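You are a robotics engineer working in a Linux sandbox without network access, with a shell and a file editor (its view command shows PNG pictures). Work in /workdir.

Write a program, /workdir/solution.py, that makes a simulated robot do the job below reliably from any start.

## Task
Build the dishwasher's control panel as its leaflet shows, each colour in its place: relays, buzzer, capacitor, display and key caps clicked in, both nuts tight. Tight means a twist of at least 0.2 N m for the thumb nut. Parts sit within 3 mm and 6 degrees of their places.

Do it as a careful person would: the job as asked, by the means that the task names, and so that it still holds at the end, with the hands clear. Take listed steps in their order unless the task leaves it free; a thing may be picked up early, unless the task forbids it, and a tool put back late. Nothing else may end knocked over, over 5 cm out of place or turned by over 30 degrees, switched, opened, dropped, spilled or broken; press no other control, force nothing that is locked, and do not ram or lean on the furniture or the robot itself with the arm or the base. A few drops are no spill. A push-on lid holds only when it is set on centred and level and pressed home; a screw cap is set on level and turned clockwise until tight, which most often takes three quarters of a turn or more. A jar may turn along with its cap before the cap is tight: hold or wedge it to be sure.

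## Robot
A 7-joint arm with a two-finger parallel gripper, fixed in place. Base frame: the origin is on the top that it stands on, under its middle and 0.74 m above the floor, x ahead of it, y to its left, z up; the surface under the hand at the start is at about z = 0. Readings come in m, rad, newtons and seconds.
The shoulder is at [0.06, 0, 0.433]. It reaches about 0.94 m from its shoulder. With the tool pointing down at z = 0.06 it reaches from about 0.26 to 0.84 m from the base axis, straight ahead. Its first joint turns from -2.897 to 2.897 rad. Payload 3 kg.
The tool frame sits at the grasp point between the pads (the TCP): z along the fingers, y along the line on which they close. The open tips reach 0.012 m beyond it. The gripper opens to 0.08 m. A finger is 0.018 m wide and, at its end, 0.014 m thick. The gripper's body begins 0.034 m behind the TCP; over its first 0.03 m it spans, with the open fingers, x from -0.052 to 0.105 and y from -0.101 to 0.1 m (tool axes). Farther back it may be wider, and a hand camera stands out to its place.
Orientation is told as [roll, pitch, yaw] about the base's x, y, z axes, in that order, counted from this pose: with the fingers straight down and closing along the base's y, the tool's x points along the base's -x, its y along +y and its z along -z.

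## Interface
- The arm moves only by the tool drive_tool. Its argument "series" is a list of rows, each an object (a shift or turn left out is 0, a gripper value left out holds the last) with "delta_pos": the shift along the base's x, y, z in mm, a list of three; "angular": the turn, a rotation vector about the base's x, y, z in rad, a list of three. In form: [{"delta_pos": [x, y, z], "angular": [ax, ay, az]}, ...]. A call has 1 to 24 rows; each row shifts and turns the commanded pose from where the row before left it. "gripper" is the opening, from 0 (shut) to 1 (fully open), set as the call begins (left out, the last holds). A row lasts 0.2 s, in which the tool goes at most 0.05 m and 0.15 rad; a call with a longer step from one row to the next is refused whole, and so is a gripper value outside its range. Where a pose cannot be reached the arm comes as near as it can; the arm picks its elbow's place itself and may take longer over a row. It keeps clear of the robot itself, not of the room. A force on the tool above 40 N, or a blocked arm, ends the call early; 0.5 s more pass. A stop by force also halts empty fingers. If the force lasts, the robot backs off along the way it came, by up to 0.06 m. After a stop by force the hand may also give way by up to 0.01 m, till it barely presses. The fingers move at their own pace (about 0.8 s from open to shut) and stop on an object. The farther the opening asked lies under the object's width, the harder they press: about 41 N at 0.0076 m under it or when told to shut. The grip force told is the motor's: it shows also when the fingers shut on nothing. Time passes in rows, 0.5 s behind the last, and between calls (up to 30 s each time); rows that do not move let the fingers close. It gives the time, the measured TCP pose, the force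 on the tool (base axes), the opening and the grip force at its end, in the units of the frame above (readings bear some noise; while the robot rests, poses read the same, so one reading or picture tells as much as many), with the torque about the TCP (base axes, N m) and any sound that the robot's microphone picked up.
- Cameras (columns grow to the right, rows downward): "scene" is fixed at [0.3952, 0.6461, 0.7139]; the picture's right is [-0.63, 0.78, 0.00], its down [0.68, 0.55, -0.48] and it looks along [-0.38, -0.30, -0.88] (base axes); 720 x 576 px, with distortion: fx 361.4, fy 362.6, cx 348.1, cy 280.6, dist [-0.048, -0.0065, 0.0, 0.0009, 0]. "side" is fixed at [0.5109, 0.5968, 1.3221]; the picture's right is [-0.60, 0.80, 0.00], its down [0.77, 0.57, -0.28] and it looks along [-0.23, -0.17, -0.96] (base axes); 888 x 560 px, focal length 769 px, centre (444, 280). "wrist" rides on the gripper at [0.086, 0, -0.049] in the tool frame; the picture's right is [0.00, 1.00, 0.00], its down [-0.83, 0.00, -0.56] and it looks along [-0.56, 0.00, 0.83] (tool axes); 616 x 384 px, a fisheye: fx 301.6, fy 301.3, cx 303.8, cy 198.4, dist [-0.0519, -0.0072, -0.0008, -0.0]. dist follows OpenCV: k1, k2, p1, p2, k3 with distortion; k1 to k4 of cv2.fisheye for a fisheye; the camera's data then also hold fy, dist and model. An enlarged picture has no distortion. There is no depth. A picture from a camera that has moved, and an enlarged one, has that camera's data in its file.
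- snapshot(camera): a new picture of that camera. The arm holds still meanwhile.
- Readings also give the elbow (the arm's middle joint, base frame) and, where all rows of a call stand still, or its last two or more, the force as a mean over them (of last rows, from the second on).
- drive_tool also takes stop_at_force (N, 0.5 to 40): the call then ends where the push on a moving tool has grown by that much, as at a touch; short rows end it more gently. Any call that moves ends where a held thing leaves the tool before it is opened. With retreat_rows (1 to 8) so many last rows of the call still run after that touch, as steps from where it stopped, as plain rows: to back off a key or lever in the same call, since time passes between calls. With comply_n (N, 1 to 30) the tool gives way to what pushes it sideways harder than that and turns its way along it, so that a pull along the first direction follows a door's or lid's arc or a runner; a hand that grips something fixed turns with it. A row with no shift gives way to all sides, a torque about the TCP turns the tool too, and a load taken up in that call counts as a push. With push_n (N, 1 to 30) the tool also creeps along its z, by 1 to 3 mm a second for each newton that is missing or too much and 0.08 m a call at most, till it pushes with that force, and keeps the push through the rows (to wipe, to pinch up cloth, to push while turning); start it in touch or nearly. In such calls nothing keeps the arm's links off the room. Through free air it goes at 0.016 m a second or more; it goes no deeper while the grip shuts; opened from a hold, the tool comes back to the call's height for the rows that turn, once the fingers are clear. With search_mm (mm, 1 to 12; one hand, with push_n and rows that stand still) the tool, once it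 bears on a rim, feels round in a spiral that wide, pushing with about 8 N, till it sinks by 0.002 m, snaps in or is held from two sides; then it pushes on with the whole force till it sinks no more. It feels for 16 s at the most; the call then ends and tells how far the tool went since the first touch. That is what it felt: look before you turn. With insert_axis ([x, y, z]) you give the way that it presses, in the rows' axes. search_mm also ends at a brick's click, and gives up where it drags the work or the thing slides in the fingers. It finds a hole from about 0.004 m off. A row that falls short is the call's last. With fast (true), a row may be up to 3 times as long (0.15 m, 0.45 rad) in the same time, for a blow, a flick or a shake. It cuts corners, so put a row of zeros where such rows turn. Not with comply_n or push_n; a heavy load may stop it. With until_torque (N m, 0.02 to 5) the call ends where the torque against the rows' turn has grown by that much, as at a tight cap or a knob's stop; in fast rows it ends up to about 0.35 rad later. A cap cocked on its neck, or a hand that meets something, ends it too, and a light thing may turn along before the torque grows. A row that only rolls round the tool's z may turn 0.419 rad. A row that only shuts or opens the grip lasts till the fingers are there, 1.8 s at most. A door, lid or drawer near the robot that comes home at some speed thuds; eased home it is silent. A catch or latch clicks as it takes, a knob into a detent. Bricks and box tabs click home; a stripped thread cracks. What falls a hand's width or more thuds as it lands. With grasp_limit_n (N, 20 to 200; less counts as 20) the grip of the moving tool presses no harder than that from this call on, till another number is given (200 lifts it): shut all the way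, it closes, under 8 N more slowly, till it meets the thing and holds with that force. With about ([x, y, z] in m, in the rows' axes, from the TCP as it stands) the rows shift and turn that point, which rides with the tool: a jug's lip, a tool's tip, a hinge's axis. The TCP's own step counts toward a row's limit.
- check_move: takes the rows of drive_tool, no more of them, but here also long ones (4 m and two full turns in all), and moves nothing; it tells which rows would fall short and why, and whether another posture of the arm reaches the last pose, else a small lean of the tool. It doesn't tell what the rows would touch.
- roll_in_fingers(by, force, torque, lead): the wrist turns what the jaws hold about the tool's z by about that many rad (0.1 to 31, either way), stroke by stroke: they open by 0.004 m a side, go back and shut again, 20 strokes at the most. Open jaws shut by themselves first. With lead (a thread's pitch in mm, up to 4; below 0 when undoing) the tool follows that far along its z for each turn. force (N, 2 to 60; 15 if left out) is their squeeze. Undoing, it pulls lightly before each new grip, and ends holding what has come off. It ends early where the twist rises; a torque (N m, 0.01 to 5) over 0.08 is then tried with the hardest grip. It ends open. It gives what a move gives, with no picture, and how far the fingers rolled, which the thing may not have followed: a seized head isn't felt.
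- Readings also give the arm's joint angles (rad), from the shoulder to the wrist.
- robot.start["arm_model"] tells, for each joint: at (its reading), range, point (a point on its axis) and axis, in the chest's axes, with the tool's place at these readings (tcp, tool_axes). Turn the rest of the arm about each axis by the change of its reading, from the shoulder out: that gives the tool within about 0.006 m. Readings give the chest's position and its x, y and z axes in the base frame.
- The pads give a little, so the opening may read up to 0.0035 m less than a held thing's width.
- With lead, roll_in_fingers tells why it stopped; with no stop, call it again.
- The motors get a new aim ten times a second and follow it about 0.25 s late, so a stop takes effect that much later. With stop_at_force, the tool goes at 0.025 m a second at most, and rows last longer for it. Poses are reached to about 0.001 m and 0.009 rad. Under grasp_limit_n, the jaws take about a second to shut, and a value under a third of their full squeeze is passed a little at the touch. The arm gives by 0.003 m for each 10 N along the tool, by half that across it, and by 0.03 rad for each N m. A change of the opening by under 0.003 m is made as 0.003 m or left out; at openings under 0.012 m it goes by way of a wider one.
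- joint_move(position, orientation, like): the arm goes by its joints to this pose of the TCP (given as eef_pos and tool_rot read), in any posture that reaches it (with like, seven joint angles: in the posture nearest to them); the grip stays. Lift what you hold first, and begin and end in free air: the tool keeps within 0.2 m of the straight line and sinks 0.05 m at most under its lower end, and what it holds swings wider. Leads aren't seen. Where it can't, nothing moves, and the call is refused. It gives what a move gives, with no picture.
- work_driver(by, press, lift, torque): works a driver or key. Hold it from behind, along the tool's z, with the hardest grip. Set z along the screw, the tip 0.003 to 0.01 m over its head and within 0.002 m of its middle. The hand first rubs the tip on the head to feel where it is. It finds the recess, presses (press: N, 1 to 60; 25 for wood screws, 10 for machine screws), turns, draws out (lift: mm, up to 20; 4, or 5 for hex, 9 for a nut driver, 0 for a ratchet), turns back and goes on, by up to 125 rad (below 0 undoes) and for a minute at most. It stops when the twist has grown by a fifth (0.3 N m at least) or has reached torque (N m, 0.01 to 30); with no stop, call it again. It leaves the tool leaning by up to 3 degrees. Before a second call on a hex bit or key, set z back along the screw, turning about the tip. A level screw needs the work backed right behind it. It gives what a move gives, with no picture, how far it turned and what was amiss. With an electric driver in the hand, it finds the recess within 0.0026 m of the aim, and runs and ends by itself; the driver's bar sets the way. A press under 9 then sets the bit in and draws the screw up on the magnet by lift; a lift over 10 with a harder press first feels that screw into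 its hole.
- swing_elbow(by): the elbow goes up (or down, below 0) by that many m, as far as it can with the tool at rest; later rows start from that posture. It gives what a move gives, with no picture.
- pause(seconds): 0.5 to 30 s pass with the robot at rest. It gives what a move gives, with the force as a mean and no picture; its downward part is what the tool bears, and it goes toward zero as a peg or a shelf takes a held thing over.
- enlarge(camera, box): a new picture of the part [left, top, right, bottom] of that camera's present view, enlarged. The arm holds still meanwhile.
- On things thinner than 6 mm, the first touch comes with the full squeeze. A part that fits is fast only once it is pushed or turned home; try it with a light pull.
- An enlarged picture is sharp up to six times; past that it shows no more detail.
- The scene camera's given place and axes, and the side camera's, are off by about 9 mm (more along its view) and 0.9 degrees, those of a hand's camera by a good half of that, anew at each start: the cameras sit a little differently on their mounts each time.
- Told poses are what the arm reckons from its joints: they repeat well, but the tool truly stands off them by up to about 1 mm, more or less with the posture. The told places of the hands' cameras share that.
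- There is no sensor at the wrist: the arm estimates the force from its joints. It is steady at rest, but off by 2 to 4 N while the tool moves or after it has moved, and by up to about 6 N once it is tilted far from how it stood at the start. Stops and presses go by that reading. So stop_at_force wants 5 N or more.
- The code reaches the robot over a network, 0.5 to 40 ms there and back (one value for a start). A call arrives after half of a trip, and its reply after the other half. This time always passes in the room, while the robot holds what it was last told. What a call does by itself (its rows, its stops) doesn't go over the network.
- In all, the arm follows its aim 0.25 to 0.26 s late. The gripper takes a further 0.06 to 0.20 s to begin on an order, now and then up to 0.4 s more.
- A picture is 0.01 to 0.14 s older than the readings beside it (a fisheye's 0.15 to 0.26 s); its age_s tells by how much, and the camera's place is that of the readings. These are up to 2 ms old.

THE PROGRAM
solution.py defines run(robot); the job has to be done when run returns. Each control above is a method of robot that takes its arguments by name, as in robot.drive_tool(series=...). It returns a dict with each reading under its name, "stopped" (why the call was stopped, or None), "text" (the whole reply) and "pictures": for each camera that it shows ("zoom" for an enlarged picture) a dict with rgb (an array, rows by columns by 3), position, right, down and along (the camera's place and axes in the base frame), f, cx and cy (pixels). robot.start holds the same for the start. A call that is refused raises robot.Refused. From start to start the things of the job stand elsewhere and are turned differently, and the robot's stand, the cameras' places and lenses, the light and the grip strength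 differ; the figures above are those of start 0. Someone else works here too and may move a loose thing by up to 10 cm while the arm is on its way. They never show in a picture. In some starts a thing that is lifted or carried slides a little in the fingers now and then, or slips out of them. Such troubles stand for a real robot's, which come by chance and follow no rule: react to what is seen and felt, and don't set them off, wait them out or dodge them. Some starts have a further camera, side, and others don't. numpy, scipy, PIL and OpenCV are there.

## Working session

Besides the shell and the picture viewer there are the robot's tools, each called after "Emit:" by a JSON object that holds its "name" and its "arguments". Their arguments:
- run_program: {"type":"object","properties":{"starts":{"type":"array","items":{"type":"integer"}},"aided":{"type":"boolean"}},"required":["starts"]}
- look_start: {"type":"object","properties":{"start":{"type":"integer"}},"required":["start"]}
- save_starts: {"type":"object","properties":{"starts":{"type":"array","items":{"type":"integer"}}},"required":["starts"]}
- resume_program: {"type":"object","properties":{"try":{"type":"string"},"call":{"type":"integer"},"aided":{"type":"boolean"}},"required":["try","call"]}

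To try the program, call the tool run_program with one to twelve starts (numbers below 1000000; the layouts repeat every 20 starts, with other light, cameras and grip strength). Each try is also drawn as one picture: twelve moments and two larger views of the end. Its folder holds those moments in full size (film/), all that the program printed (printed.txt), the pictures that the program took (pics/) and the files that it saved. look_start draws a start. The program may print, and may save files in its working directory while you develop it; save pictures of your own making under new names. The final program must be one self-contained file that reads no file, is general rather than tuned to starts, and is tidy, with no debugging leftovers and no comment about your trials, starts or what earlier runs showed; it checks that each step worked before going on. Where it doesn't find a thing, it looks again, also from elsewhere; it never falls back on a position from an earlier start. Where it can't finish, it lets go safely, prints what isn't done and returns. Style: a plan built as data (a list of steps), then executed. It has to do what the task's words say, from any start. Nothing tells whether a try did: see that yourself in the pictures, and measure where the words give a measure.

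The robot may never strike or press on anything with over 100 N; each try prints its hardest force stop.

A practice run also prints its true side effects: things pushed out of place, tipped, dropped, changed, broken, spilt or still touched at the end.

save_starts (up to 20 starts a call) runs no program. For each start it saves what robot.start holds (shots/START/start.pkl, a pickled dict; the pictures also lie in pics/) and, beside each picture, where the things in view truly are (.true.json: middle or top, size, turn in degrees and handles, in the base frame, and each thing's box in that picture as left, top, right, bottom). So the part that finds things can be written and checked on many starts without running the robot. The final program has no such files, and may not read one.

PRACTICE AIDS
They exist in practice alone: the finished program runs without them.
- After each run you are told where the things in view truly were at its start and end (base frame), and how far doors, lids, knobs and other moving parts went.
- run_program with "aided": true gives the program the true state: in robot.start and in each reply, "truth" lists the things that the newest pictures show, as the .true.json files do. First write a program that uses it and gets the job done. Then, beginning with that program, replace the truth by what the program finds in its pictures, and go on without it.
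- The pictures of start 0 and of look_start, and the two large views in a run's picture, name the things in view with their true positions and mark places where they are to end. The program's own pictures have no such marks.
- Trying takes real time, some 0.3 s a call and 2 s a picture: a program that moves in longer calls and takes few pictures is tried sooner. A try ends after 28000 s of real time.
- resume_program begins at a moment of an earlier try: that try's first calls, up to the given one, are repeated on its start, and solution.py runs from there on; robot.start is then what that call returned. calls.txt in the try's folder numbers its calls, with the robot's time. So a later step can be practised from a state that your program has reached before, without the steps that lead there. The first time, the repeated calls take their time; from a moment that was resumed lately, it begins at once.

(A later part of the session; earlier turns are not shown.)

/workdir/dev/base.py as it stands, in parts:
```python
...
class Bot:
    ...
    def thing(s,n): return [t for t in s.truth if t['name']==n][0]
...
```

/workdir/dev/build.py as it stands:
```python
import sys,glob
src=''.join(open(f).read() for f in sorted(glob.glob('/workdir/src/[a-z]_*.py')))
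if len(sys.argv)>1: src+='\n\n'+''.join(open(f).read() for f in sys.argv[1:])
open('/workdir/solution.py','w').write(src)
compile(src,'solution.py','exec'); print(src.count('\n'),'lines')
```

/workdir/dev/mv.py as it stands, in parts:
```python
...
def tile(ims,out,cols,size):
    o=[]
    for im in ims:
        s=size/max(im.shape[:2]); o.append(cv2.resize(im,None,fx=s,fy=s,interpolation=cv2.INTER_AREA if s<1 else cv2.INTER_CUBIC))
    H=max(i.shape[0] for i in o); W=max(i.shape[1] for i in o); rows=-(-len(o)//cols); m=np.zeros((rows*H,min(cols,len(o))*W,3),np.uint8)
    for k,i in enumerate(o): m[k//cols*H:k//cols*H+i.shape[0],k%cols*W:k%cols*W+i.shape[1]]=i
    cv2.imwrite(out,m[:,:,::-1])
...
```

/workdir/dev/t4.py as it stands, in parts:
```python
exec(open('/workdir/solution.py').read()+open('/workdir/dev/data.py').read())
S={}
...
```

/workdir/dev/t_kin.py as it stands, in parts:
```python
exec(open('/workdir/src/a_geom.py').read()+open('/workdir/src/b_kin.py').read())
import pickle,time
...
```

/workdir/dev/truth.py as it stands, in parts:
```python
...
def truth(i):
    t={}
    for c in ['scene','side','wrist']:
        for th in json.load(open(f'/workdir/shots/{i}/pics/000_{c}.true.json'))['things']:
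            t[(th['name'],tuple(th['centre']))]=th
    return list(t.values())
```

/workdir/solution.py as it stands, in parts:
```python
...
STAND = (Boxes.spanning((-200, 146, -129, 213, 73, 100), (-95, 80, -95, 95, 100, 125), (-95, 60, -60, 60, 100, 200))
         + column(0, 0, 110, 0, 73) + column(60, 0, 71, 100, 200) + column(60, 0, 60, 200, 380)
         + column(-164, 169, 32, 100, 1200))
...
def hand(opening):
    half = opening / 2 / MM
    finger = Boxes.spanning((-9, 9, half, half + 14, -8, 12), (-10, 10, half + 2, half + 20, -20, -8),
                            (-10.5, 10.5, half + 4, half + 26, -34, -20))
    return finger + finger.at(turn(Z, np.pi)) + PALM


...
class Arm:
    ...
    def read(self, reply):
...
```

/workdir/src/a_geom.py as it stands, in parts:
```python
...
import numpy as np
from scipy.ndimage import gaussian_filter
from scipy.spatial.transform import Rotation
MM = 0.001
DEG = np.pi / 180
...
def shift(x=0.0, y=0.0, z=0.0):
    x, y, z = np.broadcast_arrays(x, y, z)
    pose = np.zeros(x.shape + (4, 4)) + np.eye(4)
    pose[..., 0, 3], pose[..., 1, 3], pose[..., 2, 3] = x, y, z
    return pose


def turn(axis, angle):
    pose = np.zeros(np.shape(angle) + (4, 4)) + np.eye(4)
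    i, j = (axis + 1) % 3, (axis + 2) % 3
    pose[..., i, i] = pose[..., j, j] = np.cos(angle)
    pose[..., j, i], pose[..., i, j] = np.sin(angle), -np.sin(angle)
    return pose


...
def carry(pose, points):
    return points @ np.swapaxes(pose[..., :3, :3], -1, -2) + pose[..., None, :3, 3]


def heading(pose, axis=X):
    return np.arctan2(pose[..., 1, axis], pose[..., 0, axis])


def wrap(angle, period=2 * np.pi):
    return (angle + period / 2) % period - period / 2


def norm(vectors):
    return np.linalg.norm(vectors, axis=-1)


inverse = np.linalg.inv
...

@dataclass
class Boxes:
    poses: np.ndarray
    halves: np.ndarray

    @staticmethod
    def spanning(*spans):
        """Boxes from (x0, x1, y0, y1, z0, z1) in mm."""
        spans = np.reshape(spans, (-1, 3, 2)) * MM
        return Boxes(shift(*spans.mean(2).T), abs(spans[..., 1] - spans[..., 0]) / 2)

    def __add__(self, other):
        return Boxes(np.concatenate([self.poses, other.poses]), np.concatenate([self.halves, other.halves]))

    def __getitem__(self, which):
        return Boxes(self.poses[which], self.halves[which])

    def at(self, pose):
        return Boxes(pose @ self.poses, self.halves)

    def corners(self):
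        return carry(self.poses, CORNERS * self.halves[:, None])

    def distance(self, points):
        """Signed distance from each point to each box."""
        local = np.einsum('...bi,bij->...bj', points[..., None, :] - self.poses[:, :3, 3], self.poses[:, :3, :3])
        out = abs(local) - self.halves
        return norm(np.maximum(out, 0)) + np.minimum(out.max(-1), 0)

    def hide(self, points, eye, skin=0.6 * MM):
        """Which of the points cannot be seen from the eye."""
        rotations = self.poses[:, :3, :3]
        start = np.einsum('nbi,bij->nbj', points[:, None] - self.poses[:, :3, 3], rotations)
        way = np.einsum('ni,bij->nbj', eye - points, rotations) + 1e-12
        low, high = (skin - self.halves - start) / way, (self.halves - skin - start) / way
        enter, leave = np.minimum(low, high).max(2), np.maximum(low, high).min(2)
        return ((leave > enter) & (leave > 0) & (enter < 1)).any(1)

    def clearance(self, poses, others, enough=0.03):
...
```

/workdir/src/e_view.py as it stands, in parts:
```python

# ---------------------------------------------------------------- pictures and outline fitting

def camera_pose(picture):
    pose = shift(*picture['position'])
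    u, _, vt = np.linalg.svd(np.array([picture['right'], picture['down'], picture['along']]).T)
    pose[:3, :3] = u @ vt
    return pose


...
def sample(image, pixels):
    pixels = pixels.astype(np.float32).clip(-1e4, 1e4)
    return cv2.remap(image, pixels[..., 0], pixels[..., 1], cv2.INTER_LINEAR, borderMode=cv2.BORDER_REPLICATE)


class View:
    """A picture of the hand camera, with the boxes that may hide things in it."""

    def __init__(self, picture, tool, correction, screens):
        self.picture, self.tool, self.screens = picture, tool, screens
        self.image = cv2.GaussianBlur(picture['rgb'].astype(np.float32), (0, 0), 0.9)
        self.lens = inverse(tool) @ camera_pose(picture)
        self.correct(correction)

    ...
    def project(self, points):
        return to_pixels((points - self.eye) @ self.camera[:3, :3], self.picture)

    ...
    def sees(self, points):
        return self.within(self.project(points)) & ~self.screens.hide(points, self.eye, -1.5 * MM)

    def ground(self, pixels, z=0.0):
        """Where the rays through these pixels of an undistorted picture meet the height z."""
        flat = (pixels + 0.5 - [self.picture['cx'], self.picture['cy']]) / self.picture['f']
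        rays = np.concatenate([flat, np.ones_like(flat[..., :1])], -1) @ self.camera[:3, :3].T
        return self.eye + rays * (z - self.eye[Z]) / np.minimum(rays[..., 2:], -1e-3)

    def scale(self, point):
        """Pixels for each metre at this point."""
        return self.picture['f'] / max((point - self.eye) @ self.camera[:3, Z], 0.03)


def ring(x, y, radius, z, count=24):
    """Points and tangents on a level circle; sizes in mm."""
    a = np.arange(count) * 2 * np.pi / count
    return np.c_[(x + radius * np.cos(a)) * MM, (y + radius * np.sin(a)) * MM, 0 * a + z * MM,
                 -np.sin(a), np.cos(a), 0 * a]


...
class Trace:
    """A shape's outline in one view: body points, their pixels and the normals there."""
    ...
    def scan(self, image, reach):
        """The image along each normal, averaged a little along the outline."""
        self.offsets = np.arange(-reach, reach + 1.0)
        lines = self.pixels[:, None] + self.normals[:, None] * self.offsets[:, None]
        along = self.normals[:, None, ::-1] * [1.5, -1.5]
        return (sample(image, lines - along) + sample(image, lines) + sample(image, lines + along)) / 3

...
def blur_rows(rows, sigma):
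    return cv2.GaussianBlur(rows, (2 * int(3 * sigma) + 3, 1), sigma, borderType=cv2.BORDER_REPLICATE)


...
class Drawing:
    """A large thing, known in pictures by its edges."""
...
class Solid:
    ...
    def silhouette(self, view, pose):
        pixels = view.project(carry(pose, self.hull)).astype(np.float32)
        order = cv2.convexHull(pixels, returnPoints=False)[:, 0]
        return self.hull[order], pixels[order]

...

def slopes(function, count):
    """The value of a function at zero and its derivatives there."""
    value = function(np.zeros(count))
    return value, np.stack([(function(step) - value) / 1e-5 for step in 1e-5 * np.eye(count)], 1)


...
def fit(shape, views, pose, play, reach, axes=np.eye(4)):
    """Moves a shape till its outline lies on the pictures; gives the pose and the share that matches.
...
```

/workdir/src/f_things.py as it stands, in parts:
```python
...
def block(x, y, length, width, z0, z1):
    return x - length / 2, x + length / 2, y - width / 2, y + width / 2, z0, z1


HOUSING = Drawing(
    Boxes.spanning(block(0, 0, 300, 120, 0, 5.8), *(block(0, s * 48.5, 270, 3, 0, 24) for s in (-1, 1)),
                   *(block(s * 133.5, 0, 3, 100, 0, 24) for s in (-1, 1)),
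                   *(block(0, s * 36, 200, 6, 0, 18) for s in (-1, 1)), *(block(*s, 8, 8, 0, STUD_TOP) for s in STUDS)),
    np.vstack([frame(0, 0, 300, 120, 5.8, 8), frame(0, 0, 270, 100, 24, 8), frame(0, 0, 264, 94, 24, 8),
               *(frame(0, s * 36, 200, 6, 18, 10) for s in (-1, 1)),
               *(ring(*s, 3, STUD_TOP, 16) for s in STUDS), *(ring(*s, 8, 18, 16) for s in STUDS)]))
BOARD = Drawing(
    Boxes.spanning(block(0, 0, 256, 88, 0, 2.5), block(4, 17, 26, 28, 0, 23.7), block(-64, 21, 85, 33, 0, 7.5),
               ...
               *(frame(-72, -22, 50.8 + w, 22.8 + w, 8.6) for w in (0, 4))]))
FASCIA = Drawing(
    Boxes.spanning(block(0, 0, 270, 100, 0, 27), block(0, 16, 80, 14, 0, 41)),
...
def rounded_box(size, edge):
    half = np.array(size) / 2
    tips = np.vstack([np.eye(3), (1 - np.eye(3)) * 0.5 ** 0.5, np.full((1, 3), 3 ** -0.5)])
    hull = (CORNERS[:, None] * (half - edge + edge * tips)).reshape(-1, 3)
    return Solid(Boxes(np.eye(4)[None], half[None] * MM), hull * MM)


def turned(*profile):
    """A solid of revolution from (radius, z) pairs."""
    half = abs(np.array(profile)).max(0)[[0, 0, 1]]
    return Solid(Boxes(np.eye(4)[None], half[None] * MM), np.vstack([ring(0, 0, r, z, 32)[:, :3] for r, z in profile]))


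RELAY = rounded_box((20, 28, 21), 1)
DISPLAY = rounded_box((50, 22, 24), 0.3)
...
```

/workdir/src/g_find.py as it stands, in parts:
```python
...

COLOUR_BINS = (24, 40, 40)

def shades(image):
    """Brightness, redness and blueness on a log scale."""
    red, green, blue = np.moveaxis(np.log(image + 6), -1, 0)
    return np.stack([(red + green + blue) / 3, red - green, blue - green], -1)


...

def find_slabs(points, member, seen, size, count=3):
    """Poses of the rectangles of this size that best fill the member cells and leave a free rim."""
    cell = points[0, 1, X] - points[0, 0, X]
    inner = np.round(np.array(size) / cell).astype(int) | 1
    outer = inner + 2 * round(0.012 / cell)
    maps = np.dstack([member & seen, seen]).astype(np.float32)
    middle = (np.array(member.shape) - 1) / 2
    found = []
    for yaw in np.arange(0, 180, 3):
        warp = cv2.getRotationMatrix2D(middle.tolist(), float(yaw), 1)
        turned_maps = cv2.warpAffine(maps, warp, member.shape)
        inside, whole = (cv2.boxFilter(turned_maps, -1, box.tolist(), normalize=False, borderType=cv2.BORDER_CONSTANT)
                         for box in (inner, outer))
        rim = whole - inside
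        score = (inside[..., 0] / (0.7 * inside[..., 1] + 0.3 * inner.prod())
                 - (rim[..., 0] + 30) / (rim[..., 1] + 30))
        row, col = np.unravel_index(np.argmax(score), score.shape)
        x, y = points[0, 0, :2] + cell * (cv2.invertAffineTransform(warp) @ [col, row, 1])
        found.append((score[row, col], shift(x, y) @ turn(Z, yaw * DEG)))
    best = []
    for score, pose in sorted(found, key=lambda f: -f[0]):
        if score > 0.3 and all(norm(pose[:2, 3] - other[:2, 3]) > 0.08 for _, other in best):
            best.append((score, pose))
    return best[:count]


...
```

View /workdir/pics/m1.png

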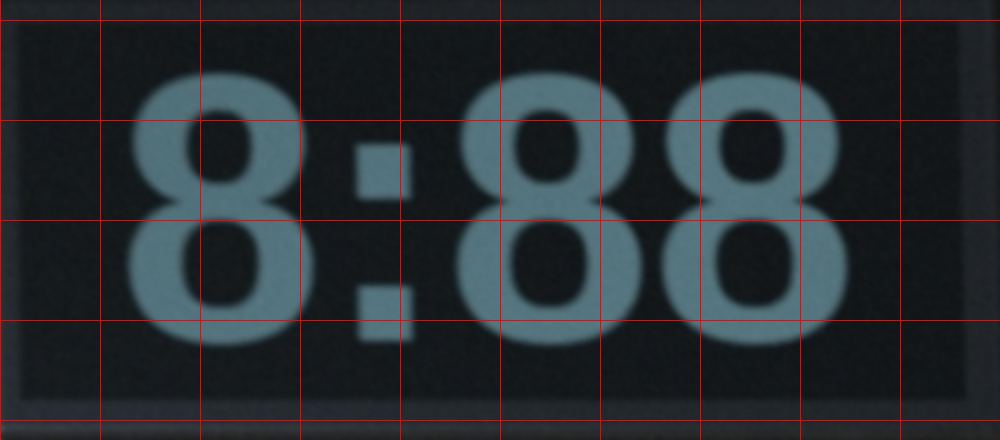

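```bash
cd /workdir && python3 - <<'E'
import re
s=open('src/e_view.py').read()
a=s.index('@dataclass\nclass Solid:'); b=s.index('def slopes(')
s=s[:a]+'''@dataclass
class Solid:
    """A small convex thing of one colour, known in pictures by its silhouette."""
    boxes: Boxes
    hull: np.ndarray

    def filling(self, view, pose):
        """The colours seen at points spread through the thing."""
        chance = np.random.default_rng(0)
        mixed = np.einsum('nk,nki->ni', chance.dirichlet([0.5] * 3, 400), chance.choice(self.hull, (400, 3)))
        points = carry(pose, 0.85 * mixed)
        return sample(view.image, view.project(points)[None])[0, view.sees(points)]

    def trace(self, view, pose, reach):
        pixels = view.project(carry(pose, self.hull)).astype(np.float32)
        order = cv2.convexHull(pixels, returnPoints=False)[:, 0]
        order = np.r_[order, order[0]]
        sides = np.diff(pixels[order], axis=0)
        run = np.r_[0, np.cumsum(norm(sides))]
        marks = np.linspace(0, run[-1], 80, endpoint=False)
        points = np.stack([np.interp(marks, run, v) for v in self.hull[order].T], 1)
        along = sides[np.searchsorted(run, marks, 'right') - 1]
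        seen = view.sees(carry(pose, points))
        inside = self.filling(view, pose)
        if seen.sum() < 8 or len(inside) < 20:
            return None
        normals = along[:, ::-1] * [1, -1] / norm(along)[:, None]
        trace = Trace(view, points[seen], view.project(carry(pose, points[seen])), normals[seen])
        scale = view.scale(pose[:3, 3])
        wide = trace.scan(view.image, int(9 * MM * scale))
        own, other = colour_counts(inside), colour_counts(wide[:, trace.offsets > 1.5 * MM * scale])
        likeness = (own / (own + other + 1e-6))[colour_bins(trace.scan(view.image, int(1.5 * reach * scale) + 5))]
        sigma = max(reach * scale / 4, 1.0)
        trace.scores = np.maximum(-np.gradient(blur_rows(likeness, sigma), axis=1) * sigma * 2.5, 0)
        return trace


'''+s[b:]
s=s.replace('''class View:''','''def shades(colours):
    """Brightness, redness and blueness on a log scale."""
    red, green, blue = np.moveaxis(np.log(colours + 6), -1, 0)
    return np.stack([(red + green + blue) / 3, red - green, blue - green], -1)


def colour_bins(colours):
    cells = ((shades(colours) - [1.8, -2, -2]) / [0.16, 0.08, 0.08]).astype(int)
    return np.ravel_multi_index(np.moveaxis(cells, -1, 0), COLOUR_BINS, 'clip')


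def colour_counts(colours):
    bins = colour_bins(colours).ravel()
    counts = np.bincount(bins, minlength=np.prod(COLOUR_BINS)) / len(bins)
    return gaussian_filter(counts.reshape(COLOUR_BINS), 0.9, truncate=3).ravel()


class View:''').replace('''def camera_pose(''','''COLOUR_BINS = (24, 50, 50)


def camera_pose(''').replace('''outline fitting

COLOUR''','''outline fitting

COLOUR''')
a=s.index('    def ground('); b=s.index('    def scale(')
s=s[:a]+s[b:]
open('src/e_view.py','w').write(s)

s=open('src/g_find.py').read()
a=s.index('COLOUR_BINS ='); b=s.index('def find_slabs(')
s=s[:a]+'''CELL = 1.5 * MM
COLOURS = {
    'black': lambda light, red, blue: (light < -0.25) & (2 * blue - light > 0.8) & (blue < 0.5) & (abs(red + 0.15) < 0.3),
    'white': lambda light, red, blue: (light > -0.3) & (blue > 0.07) & (blue < 0.45),
    'blue': lambda light, red, blue: (red < -0.28) & (blue > 0.42),
    'purple': lambda light, red, blue: (red > -0.05) & (blue > 0.38),
    'green': lambda light, red, blue: (red < -0.33) & (blue < 0.08),
    'yellow': lambda light, red, blue: (blue < -0.33) & (red < 0.15 - 0.15 * blue) & (red > -0.25),
    'orange': lambda light, red, blue: (blue < -0.33) & (red > 0.15 - 0.15 * blue),
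    'red': lambda light, red, blue: (red > 0.18) & (blue > -0.3) & (blue < 0.38),
}


class TopView:
    """A picture laid flat at some height, with its shades counted from those of the table."""

    def __init__(self, view, centre, half, cell, z, table=None):
        steps = np.arange(-half, half, cell)
        self.view, self.cell = view, cell
        self.points = np.stack(np.broadcast_arrays(centre[X] + steps[None], centre[Y] + steps[:, None], z), -1)
        coarse = self.points[1::3, 1::3]
        seen = view.sees(coarse.reshape(-1, 3)).reshape(coarse.shape[:2]).astype(np.uint8)
        self.seen = cv2.resize(seen, self.points.shape[:2], interpolation=cv2.INTER_NEAREST) > 0
        self.shades = shades(sample(view.image, view.project(self.points)))
        if table is None:
            table = np.median(self.shades[self.seen & (norm(self.points - centre) < 0.35)], 0)
        self.table = view.table_shade(table)
        self.shades -= self.table

    def member(self, colour):
        return COLOURS[colour](*np.moveaxis(self.shades, -1, 0)) & self.seen

    def outline(self, points):
        """The polygon of cells behind which a convex thing with these points stands."""
        eye, corner = self.view.eye, self.points[0, 0]
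        flat = eye + (points - eye) * (corner[Z] - eye[Z]) / np.minimum(points[:, 2:] - eye[Z], -0.01)
        return cv2.convexHull(((flat - corner)[:, :2] / self.cell).astype(np.float32))[:, 0]

    def blank(self, boxes):
        """Takes the cells that these boxes cover as unseen."""
        free = np.ones(self.seen.shape, np.uint8)
        for corners in boxes.corners():
            cv2.fillConvexPoly(free, np.rint(self.outline(corners)).astype(np.int32), 0)
        self.seen &= cv2.erode(free, np.ones((3, 3))) > 0

    def match(self, kind, member, box):
        """Score and pose of the kind's resting place that best covers a patch of member cells."""
        pad = round(0.05 / self.cell)
        patch = np.pad(member, pad)[box[0].start:box[0].stop + 2 * pad, box[1].start:box[1].stop + 2 * pad]
        origin = np.array([box[1].start, box[0].start]) - pad
        middle = self.points[box].mean((0, 1))
        best = (0.0, None)
        for odds, rest in kind.rests:
            pose = shift(*middle[:2]) @ rest
            outline = self.outline(carry(pose, kind.shape.hull))
            corner = np.floor(outline.min(0)) - 3
            size = (np.ceil(outline.max(0)) + 4 - corner).astype(int)[::-1]
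            if (size > patch.shape).any():
                continue
            fine = cv2.fillConvexPoly(np.zeros(size * 4, np.uint8), np.rint((outline - corner) * 4 + 1.5).astype(np.int32), 1)
            inside = cv2.resize(fine.astype(np.float32), size[::-1].tolist(), interpolation=cv2.INTER_AREA)
            rim = cv2.dilate(inside, np.ones((5, 5))) - inside
            scores = cv2.matchTemplate(patch.astype(np.float32), inside / inside.sum() - 0.7 * rim / rim.sum(), cv2.TM_CCORR)
            _, score, _, place = cv2.minMaxLoc(scores)
            if score + odds > best[0]:
                best = (score + odds, shift(*(place + origin - corner) * self.cell) @ pose)
        return best

    def sightings(self, colour, kinds):
        """Score, kind and pose of each small thing of this colour."""
        member = binary_fill_holes(binary_opening(binary_closing(self.member(colour))))
        patches = label(member)[0]
        found = []
        for box in find_objects(patches):
            for _ in range(3):
                if not 80 < member[box].sum() * (self.cell / MM) ** 2 < 6000:
                    break
                tries = [(*self.match(kind, member, box), kind) for kind in kinds]
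                score, pose, kind = max(tries, key=lambda t: t[0])
                if score < 0.5:
                    break
                found += [(s, k, p) for s, p, k in tries if s > max(0.5, score - 0.1)]
                outline = np.rint(self.outline(carry(pose, 1.15 * kind.shape.hull))).astype(np.int32)
                member = cv2.fillConvexPoly(member.astype(np.uint8), outline, 0) > 0
        return found

'''+s[b:]
s=s.replace('''def find_slabs(points, member, seen, size, count=3):
    """Poses of the rectangles of this size that best fill the member cells and leave a free rim."""
    cell = points[0, 1, X] - points[0, 0, X]
''','''
def find_slabs(top, member, size, count=3):
    """Poses of the rectangles of this size that best fill the member cells and leave a free rim."""
    points, seen, cell = top.points, top.seen, top.cell
''')
open('src/g_find.py','w').write(s)

s=open('src/e_view.py').read()
s=s.replace('''    def scale(self''','''    def table_shade(self, table):
        """The table's shade with the brightness that it has in this picture."""
        every = shades(self.image[::8, ::8]).reshape(-1, 3)
        alike = every[(norm(every[:, 1:] - table[1:]) < 0.06) & (abs(every[:, 0] - table[0]) < 0.9), 0]
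        return np.r_[np.median(alike) if len(alike) > 200 else table[0], table[1:]]

    def scale(self''')
open('src/e_view.py','w').write(s)
s=open('src/a_geom.py').read()
s=s.replace('from scipy.ndimage import gaussian_filter','from scipy.ndimage import binary_closing, binary_fill_holes, binary_opening, find_objects, gaussian_filter, label')
open('src/a_geom.py','w').write(s)

s=open('src/f_things.py').read()
a=s.index('RELAY = rounded_box')
s=s[:a]+'''def grid(xs, ys, z):
    return np.array([(x, y, z) for x in xs for y in ys]) * MM


@dataclass(eq=False)
class Kind:
    """A kind of part.

    grip is the box that the pads may hold, spins the number of turns about z at which it fits its
    seat, and mark the brighter and the darker points that tell how it lies.
    """
    shape: object
    spins: int
    grip: Boxes = None
    mark: tuple = None

    def __post_init__(self):
        self.grip = self.grip or self.shape.boxes
        self.round = self.spins > 2
        self.small = isinstance(self.shape, Solid)
        self.rests = []
        if self.small:
            for odds, lie in ((0, np.eye(4)), (-0.02, turn(X, np.pi / 2)), (-0.03, turn(Y, np.pi / 2)))[:3 - self.round]:
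                yaws = np.arange(1 if self.round and not odds else 15) * 12 * DEG
                self.rests += [(odds, self.grounded(turn(Z, yaw) @ lie)) for yaw in yaws]

    def grounded(self, pose, level=0.0):
        """The pose raised or lowered till the part touches this level."""
        points = self.shape.hull if self.small else self.shape.boxes.corners().reshape(-1, 3)
        return shift(z=level - carry(pose, points)[:, Z].min()) @ pose


def dot(inner, outer, z):
    return ring(0, 0, inner, z, 12)[:, :3], ring(0, 0, outer, z, 12)[:, :3]


BOARD = Kind(BOARD_DRAWING, 1, Boxes.spanning(block(4, 17, 26, 28, 2.5, 23.7)))
FASCIA = Kind(FASCIA_DRAWING, 1, Boxes.spanning(block(0, 16, 80, 15, 27, 41)))
RELAY = Kind(rounded_box((20, 28, 21), 1), 2)
KEY_CAP = Kind(rounded_box((20, 16, 28), 1.5), 2)
DISPLAY = Kind(rounded_box((50, 22, 24), 0.3), 1,
               mark=(grid(np.arange(2, 9), np.arange(-6, 7), 12), grid(-np.arange(2, 9), np.arange(-6, 7), 12)))
BUZZER = Kind(turned((11, 7.5), (10.5, 8), (11, -7.5), (10.5, -8)), 24, mark=dot(0.7, 6, 8))
CAPACITOR = Kind(turned((5.5, 10.5), (7, 9), (7, -9), (5.5, -10.5)), 24, mark=dot(2.5, 6.4, 10.3))
NUT = Kind(turned((13.3, 7.5), (13.3, -0.5), (8, -7.5)), 24, Boxes.spanning(block(0, 0, 26.6, 26.6, -0.5, 7.5)))
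LEAFLET = Drawing(Boxes.spanning((-210, 210, 0, 327, -150, 0)).at(shift(0, 0.234) @ turn(X, 54 * DEG)), None)
'''
s=s.replace('BOARD = Drawing(','BOARD_DRAWING = Drawing(').replace('FASCIA = Drawing(','FASCIA_DRAWING = Drawing(')
open('src/f_things.py','w').write(s)
E
cat > dev/data.py <<'E'
import pickle,glob,time,sys
sys.path.insert(0,'/workdir/dev'); from mv import tile; from truth import truth
np.set_printoptions(precision=2,suppress=True,linewidth=170)
CAL=pickle.load(open('/workdir/dev/cal.pkl','rb'))
def kind_of(n):
    for k,s in (('relay',RELAY),('display',DISPLAY),('key cap',KEY_CAP),('buzzer',BUZZER),('capacitor',CAPACITOR),('nut',NUT),('board',BOARD),('fascia',FASCIA)):
        if k in n: return s
def colour_of(n):
    return {'display':'black','round':'black','brown':'red','thumb':'yellow','circuit':'green','panel':'white'}.get(n.split()[0],n.split()[0])
def true_pose(t):
    s=kind_of(t['name']); P=shift(*t['centre'][:2])@turn(Z,t['yaw']*DEG)
    return s.grounded(P@turn(X,np.pi/2*bool(t['tilt'])))
def load(d,names=('calz','surveyz')):
    P,C,m=CAL[d]
    return P,[View(p,T,C,hand(.08)[:9].at(T)+STAND+LEAFLET.boxes.at(P)+HOUSING.boxes.at(P)) for n,T,q,p in pickle.load(open(d+'/views.pkl','rb')) if n in names],[t for t in truth(int(d.split('start')[-1])) if kind_of(t['name'])]
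def draw(im,v,shape,pose,c=(255,0,255)):
    if isinstance(shape,Solid): cv2.polylines(im,[np.rint(cv2.convexHull(v.project(carry(pose,shape.hull)).astype(np.float32))*16).astype(np.int32)],True,c,1,cv2.LINE_AA,4)
    else:
        for p in v.project(carry(pose,shape.edges[:,:3])): cv2.circle(im,np.rint(p.clip(-999,9999)).astype(int).tolist(),1,c,-1)
E
cat > dev/t6.py <<'E'
exec(open('/workdir/solution.py').read()+open('/workdir/dev/data.py').read())
ims=[]
for d in CAL:
    P,V,T=load(d,('surveyz',)); tab=None; t0=time.time(); seen={}
    for v in V:
        c=v.eye+v.camera[:3,Z]*v.eye[Z]/-v.camera[Z,Z]
        top=TopView(v,c,.33,CELL,.008,tab); tab=top.table if tab is None else tab
        for t in T:
            if not kind_of(t['name']).small: top.blank(kind_of(t['name']).shape.boxes.at(true_pose(t)))
        top.blank(Boxes.spanning(block(0,0,300,120,0,24)).at(P)+HOUSING.boxes.at(P))
        im=v.picture['rgb'].copy()
        for col in COLOURS:
            kinds={kind_of(t['name']) for t in T if colour_of(t['name'])==col and kind_of(t['name']).small}
            if not kinds: continue
            for s,k,p in top.sightings(col,kinds):
                p2,sh=fit(k.shape,[v],p,[.003,.003,0,0,0,.15],.004)
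                m=[t for t in T if kind_of(t['name']) is k and colour_of(t['name'])==col and norm(np.array(t['centre'][:2])-p[:2,3])<.012]
                draw(im,v,k.shape,p2,(255,0,255) if m else (255,0,0))
                if m:
                    tp=true_pose(m[0]); up=abs(tp[2,:3])@abs(p2[2,:3])>.9
                    ax=Z if m[0]['tilt'] else X
                    seen.setdefault((m[0]['name'],m[0]['centre'][0]),[]).append((s,sh,*((p2-tp)[:2,3]*1000),0 if k.round and not m[0]['tilt'] else wrap(heading(p2,ax)-heading(tp,ax),np.pi)/DEG,up))
                else: print('  false',col,[n for n,x in globals().items() if x is k][0],'%.2f %.2f'%(s,sh),carry(inverse(P),p[None,:3,3])[0])
        ims.append(im)
    print(d,'%.1fs'%(time.time()-t0))
    A=[]
    for t in T:
        if not kind_of(t['name']).small: continue
        L=seen.get((t['name'],t['centre'][0]))
        if not L: print('  MISSED',t['name'],carry(inverse(P),np.array([t['centre']]))[0]); continue
        b=np.array(max(L)); A.append(b)
        if b[0]<.72 or b[1]<.7 or abs(b[2:4]).max()>2 or abs(b[4])>4 or not b[5]: print('  weak',t['name'],b)
    print('  ',np.mean(A,0),np.std(A,0))
pickle.dump(ims,open('/tmp/ims.pkl','wb'))
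E
python3 dev/build.py && python3 dev/t6.py
```

```text
855 lines
  false black BUZZER 0.57 0.21 [-0.59  0.18  0.01]
  false black BUZZER 0.64 0.21 [-0.58  0.15  0.01]
  false black RELAY 0.50 0.00 [-0.58  0.12  0.01]
  false black BUZZER 0.59 0.23 [-0.58  0.13  0.01]
  false black BUZZER 0.52 0.07 [-0.58 -0.06  0.01]
  false white KEY_CAP 0.72 0.49 [-0.16  0.22  0.01]
  false white KEY_CAP 0.69 0.25 [-0.12  0.22  0.01]
  false white KEY_CAP 0.68 0.49 [-0.09  0.22  0.01]
  false white KEY_CAP 0.61 0.00 [-0.67 -0.04  0.01]
  false white KEY_CAP 0.63 0.00 [-0.63 -0.05  0.01]
  false white KEY_CAP 0.66 0.00 [-0.63 -0.08  0.01]
  false black RELAY 0.66 0.75 [0.06 0.18 0.01]
  false black BUZZER 0.68 0.74 [0.06 0.18 0.01]
  false black RELAY 0.82 0.74 [0.07 0.15 0.01]
  false white KEY_CAP 0.59 0.45 [-0.12  0.22  0.01]
  false white KEY_CAP 0.63 0.55 [-0.09  0.23  0.01]
  false black RELAY 0.61 0.34 [0.69 0.07 0.01]
  false black BUZZER 0.69 0.36 [0.7  0.07 0.01]
  false black BUZZER 0.60 0.57 [0.64 0.13 0.01]
  false black RELAY 0.50 0.03 [0.26 0.44 0.01]
  false black BUZZER 0.54 0.19 [0.26 0.44 0.01]
  false black RELAY 0.57 0.14 [0.28 0.44 0.01]
  false black BUZZER 0.62 0.12 [0.28 0.44 0.01]
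  false black BUZZER 0.59 0.23 [0.3  0.44 0.01]
  false black RELAY 0.72 0.49 [0.06 0.18 0.01]
  false black BUZZER 0.60 0.56 [0.08 0.15 0.01]
  false white KEY_CAP 0.66 0.50 [0.23 0.23 0.01]
  false white KEY_CAP 0.51 0.16 [0.03 0.22 0.01]
  false blue RELAY 0.59 0.27 [0.66 0.07 0.01]
  false blue RELAY 0.62 0.23 [0.65 0.09 0.01]
  false blue RELAY 0.66 0.42 [0.65 0.12 0.01]
/workdir/runs/013_start1 4.3s
  weak black relay [0.9  0.97 0.77 2.02 1.02 1.  ]
  weak blue relay [ 0.74  0.47 -2.22  6.58 -0.73  0.  ]
  MISSED display module [0.07 0.16 0.01]
  weak brown capacitor [  0.8    1.     0.9    0.5  -89.21   1.  ]
   [ 0.86  0.93  0.41  1.69 -7.38  0.92] [ 0.05  0.15  0.9   1.56 24.68  0.28]
  false black RELAY 0.55 0.29 [-0.58  0.18  0.01]
  false black BUZZER 0.57 0.30 [-0.58  0.17  0.01]
  false black BUZZER 0.57 0.21 [-0.58  0.2   0.01]
  false black BUZZER 0.52 0.09 [-0.58  0.01  0.01]
  false black BUZZER 0.52 0.17 [-0.58 -0.01  0.01]
  false black BUZZER 0.57 0.19 [-0.58 -0.03  0.01]
  false yellow KEY_CAP 0.82 0.80 [0.   0.14 0.01]
  false yellow KEY_CAP 0.82 0.81 [0.24 0.17 0.01]
  false black RELAY 0.69 0.19 [ 0.65 -0.    0.01]
  false black BUZZER 0.62 0.39 [ 0.65 -0.    0.01]
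  false black BUZZER 0.54 0.42 [0.7  0.   0.01]
  false black RELAY 0.50 0.39 [0.69 0.03 0.01]
  false black BUZZER 0.54 0.22 [0.69 0.03 0.01]
  false black BUZZER 0.62 0.51 [0.68 0.05 0.01]
  false blue RELAY 0.61 0.23 [ 0.66 -0.    0.01]
  false blue RELAY 0.66 0.29 [0.65 0.02 0.01]
  false blue RELAY 0.67 0.36 [0.65 0.05 0.01]
  false yellow KEY_CAP 0.85 0.78 [0.01 0.14 0.01]
/workdir/runs/013_start17 3.5s
  weak black relay [0.88 0.95 0.12 0.39 4.51 1.  ]
  weak brown capacitor [ 0.85  1.    0.9  -0.58 89.52  1.  ]
  MISSED white key cap [0.4  0.26 0.01]
  weak green key cap [ 0.89  0.99  1.27  3.06 47.39  0.  ]
   [ 0.86  0.97  0.43  0.37 11.66  0.92] [ 0.05  0.03  0.68  0.86 26.87  0.28]
  false black RELAY 0.57 0.69 [-0.2   0.17  0.01]
  false black BUZZER 0.57 0.54 [-0.21  0.16  0.01]
  false black BUZZER 0.74 0.72 [-0.25  0.12  0.01]
  false white KEY_CAP 0.54 0.74 [-0.18  0.18  0.01]
  false white KEY_CAP 0.53 0.18 [-0.62  0.19  0.01]
  false white KEY_CAP 0.55 0.01 [-0.61  0.16  0.01]
  false white KEY_CAP 0.54 0.00 [-0.62  0.12  0.01]
  false yellow KEY_CAP 0.85 0.85 [-0.09  0.12  0.01]
  false yellow KEY_CAP 0.84 0.79 [0.41 0.01 0.01]
/workdir/runs/014_start10 2.9s
  weak blue relay [ 0.77  1.    0.08 -0.75  0.48  0.  ]
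  weak orange relay [ 0.68  1.    1.09 -0.4   1.07  1.  ]
  weak round buzzer [ 0.81  1.    2.49 -0.6   0.    1.  ]
  weak brown capacitor [ 0.86  1.    2.13 -0.11 89.41  1.  ]
  weak red key cap [ 0.85  0.97  3.08 -1.77 -2.51  1.  ]
  weak purple key cap [ 0.86  0.96  2.6  -0.13  0.6   1.  ]
  weak green key cap [ 0.86  0.95  0.57 -0.44  1.86  0.  ]
   [ 0.86  0.97  1.63 -0.8   7.15  0.85] [ 0.07  0.03  0.81  0.53 23.77  0.36]
  false white KEY_CAP 0.65 0.21 [-0.08 -0.15  0.01]
  false white KEY_CAP 0.55 0.00 [-0.1  -0.2   0.01]
  false yellow KEY_CAP 0.84 0.89 [0.22 0.18 0.01]
  false white KEY_CAP 0.72 0.30 [0.76 0.11 0.01]
  false blue RELAY 0.60 0.44 [0.66 0.12 0.01]
  false blue RELAY 0.66 0.36 [0.7  0.12 0.01]
  false blue RELAY 0.59 0.19 [0.68 0.1  0.01]
  false yellow KEY_CAP 0.82 0.78 [0.23 0.18 0.01]
/workdir/runs/014_start14 2.9s
  MISSED blue relay [-0.44 -0.02  0.01]
  weak round buzzer [ 0.84  0.94 -1.63  0.64  0.    0.  ]
  weak brown capacitor [  0.83   1.     0.55   1.15 -86.64   1.  ]
   [ 0.87  0.96  0.46  0.74 -6.99  0.92] [ 0.04  0.04  0.83  0.32 24.05  0.28]
  false black RELAY 0.76 0.81 [-0.41 -0.07  0.01]
  false black BUZZER 0.51 0.15 [-0.58 -0.12  0.01]
  false white KEY_CAP 0.75 0.34 [0.26 0.34 0.01]
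  false white KEY_CAP 0.76 0.41 [0.25 0.31 0.01]
  false white KEY_CAP 0.74 0.40 [0.23 0.26 0.01]
/workdir/runs/014_start15 2.6s
  weak blue relay [ 0.72  0.64 -1.69  0.33 14.83  0.  ]
  weak round buzzer [ 0.84  0.94 -1.19 -0.68  0.    0.  ]
  weak brown capacitor [ 0.8   1.    0.22 -0.5  89.05  1.  ]
  weak white key cap [ 0.88  0.55  0.15  0.45 -0.1   1.  ]
   [ 0.86  0.89 -0.28 -0.11  8.39  0.83] [ 0.05  0.14  0.76  0.55 24.68  0.37]
  false black BUZZER 0.65 0.63 [-0.2  -0.09  0.01]
  false yellow KEY_CAP 0.82 0.81 [0.15 0.11 0.01]
/workdir/runs/014_start19 2.6s
  weak blue relay [ 0.8   0.89 -1.   -0.09  6.11  1.  ]
  weak brown capacitor [  0.86   1.    -1.63  -0.41 -87.59   1.  ]
  weak yellow key cap [ 0.89  0.96 -1.91  0.34 -0.09  0.  ]
  weak purple key cap [ 0.86  0.93 -3.24  2.   74.15  0.  ]
   [ 0.86  0.95 -1.23  0.11 -0.82  0.85] [ 0.03  0.04  0.71  0.66 31.87  0.36]
  false black RELAY 0.67 0.72 [-0.06  0.09  0.01]
  false black BUZZER 0.69 0.62 [-0.05  0.09  0.01]
  false black RELAY 0.70 0.60 [-0.09  0.08  0.01]
  false yellow KEY_CAP 0.85 0.80 [0.25 0.1  0.01]
  false black DISPLAY 0.83 0.49 [ 0.65 -0.03  0.01]
  false black DISPLAY 0.82 0.35 [0.65 0.02 0.01]
  false black BUZZER 0.55 0.67 [0.67 0.06 0.01]
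  false blue RELAY 0.68 0.35 [ 0.66 -0.03  0.01]
  false blue RELAY 0.73 0.25 [0.66 0.   0.01]
  false blue RELAY 0.62 0.28 [0.65 0.04 0.01]
  false yellow KEY_CAP 0.82 0.85 [0.37 0.17 0.01]
/workdir/runs/014_start5 3.1s
  weak display module [ 0.79  0.62 -2.55  0.11  0.5   0.  ]
  weak brown capacitor [  0.85   1.    -0.98  -0.01 -88.9    1.  ]
  weak purple key cap [ 0.87  0.97 -0.97 -0.08  0.67  0.  ]
   [ 0.86  0.93 -0.72  0.61 -6.9   0.85] [ 0.04  0.11  0.79  0.54 23.69  0.36]
  false black BUZZER 0.76 0.99 [-0.07  0.16  0.01]
  false black RELAY 0.53 0.10 [-0.58  0.18  0.01]
  false black BUZZER 0.60 0.17 [-0.58  0.17  0.01]
  false black BUZZER 0.57 0.15 [-0.58  0.2   0.01]
  false black BUZZER 0.58 0.16 [-0.58  0.22  0.01]
  false white KEY_CAP 0.67 0.41 [-0.02  0.22  0.01]
  false white KEY_CAP 0.62 0.46 [-0.14  0.22  0.01]
  false white KEY_CAP 0.65 0.34 [-0.1   0.22  0.01]
  false white KEY_CAP 0.57 0.00 [-0.61 -0.15  0.01]
  false white KEY_CAP 0.61 0.00 [-0.61 -0.11  0.01]
  false white KEY_CAP 0.61 0.00 [-0.61 -0.08  0.01]
  false black BUZZER 0.54 0.58 [-0.05  0.23  0.01]
  false white KEY_CAP 0.76 0.50 [0.2  0.22 0.01]
  false white KEY_CAP 0.65 0.38 [-0.    0.22  0.01]
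  false yellow KEY_CAP 0.82 0.76 [0.26 0.09 0.01]
  false red KEY_CAP 0.57 0.65 [-0.01 -0.17  0.01]
  false white KEY_CAP 0.77 0.47 [0.2  0.22 0.01]
  false white KEY_CAP 0.71 0.27 [-0.01  0.22  0.01]
  false yellow KEY_CAP 0.84 0.78 [0.32 0.24 0.01]
/workdir/runs/014_start7 3.6s
  weak blue relay [  0.77   0.86  -0.45  -0.03 -88.74   0.  ]
  weak round buzzer [0.83 0.84 0.62 1.91 0.   0.  ]
  weak purple key cap [ 0.87  0.96 -0.02  1.52  0.7   0.  ]
  weak green key cap [ 0.85  0.99  0.09  1.11 -1.34  0.  ]
   [ 0.87  0.93  0.26  1.07 -8.04  0.67] [ 0.04  0.07  0.48  0.49 24.36  0.47]
```

```bash
cd /workdir && python3 -c "
import sys,pickle;sys.path.insert(0,'dev');from mv import tile
I=pickle.load(open('/tmp/ims.pkl','rb'));print(len(I));tile([I[i] for i in (0,1,9,12,19,22)],'pics/m1.png',3,560)"
```

```text
24
```

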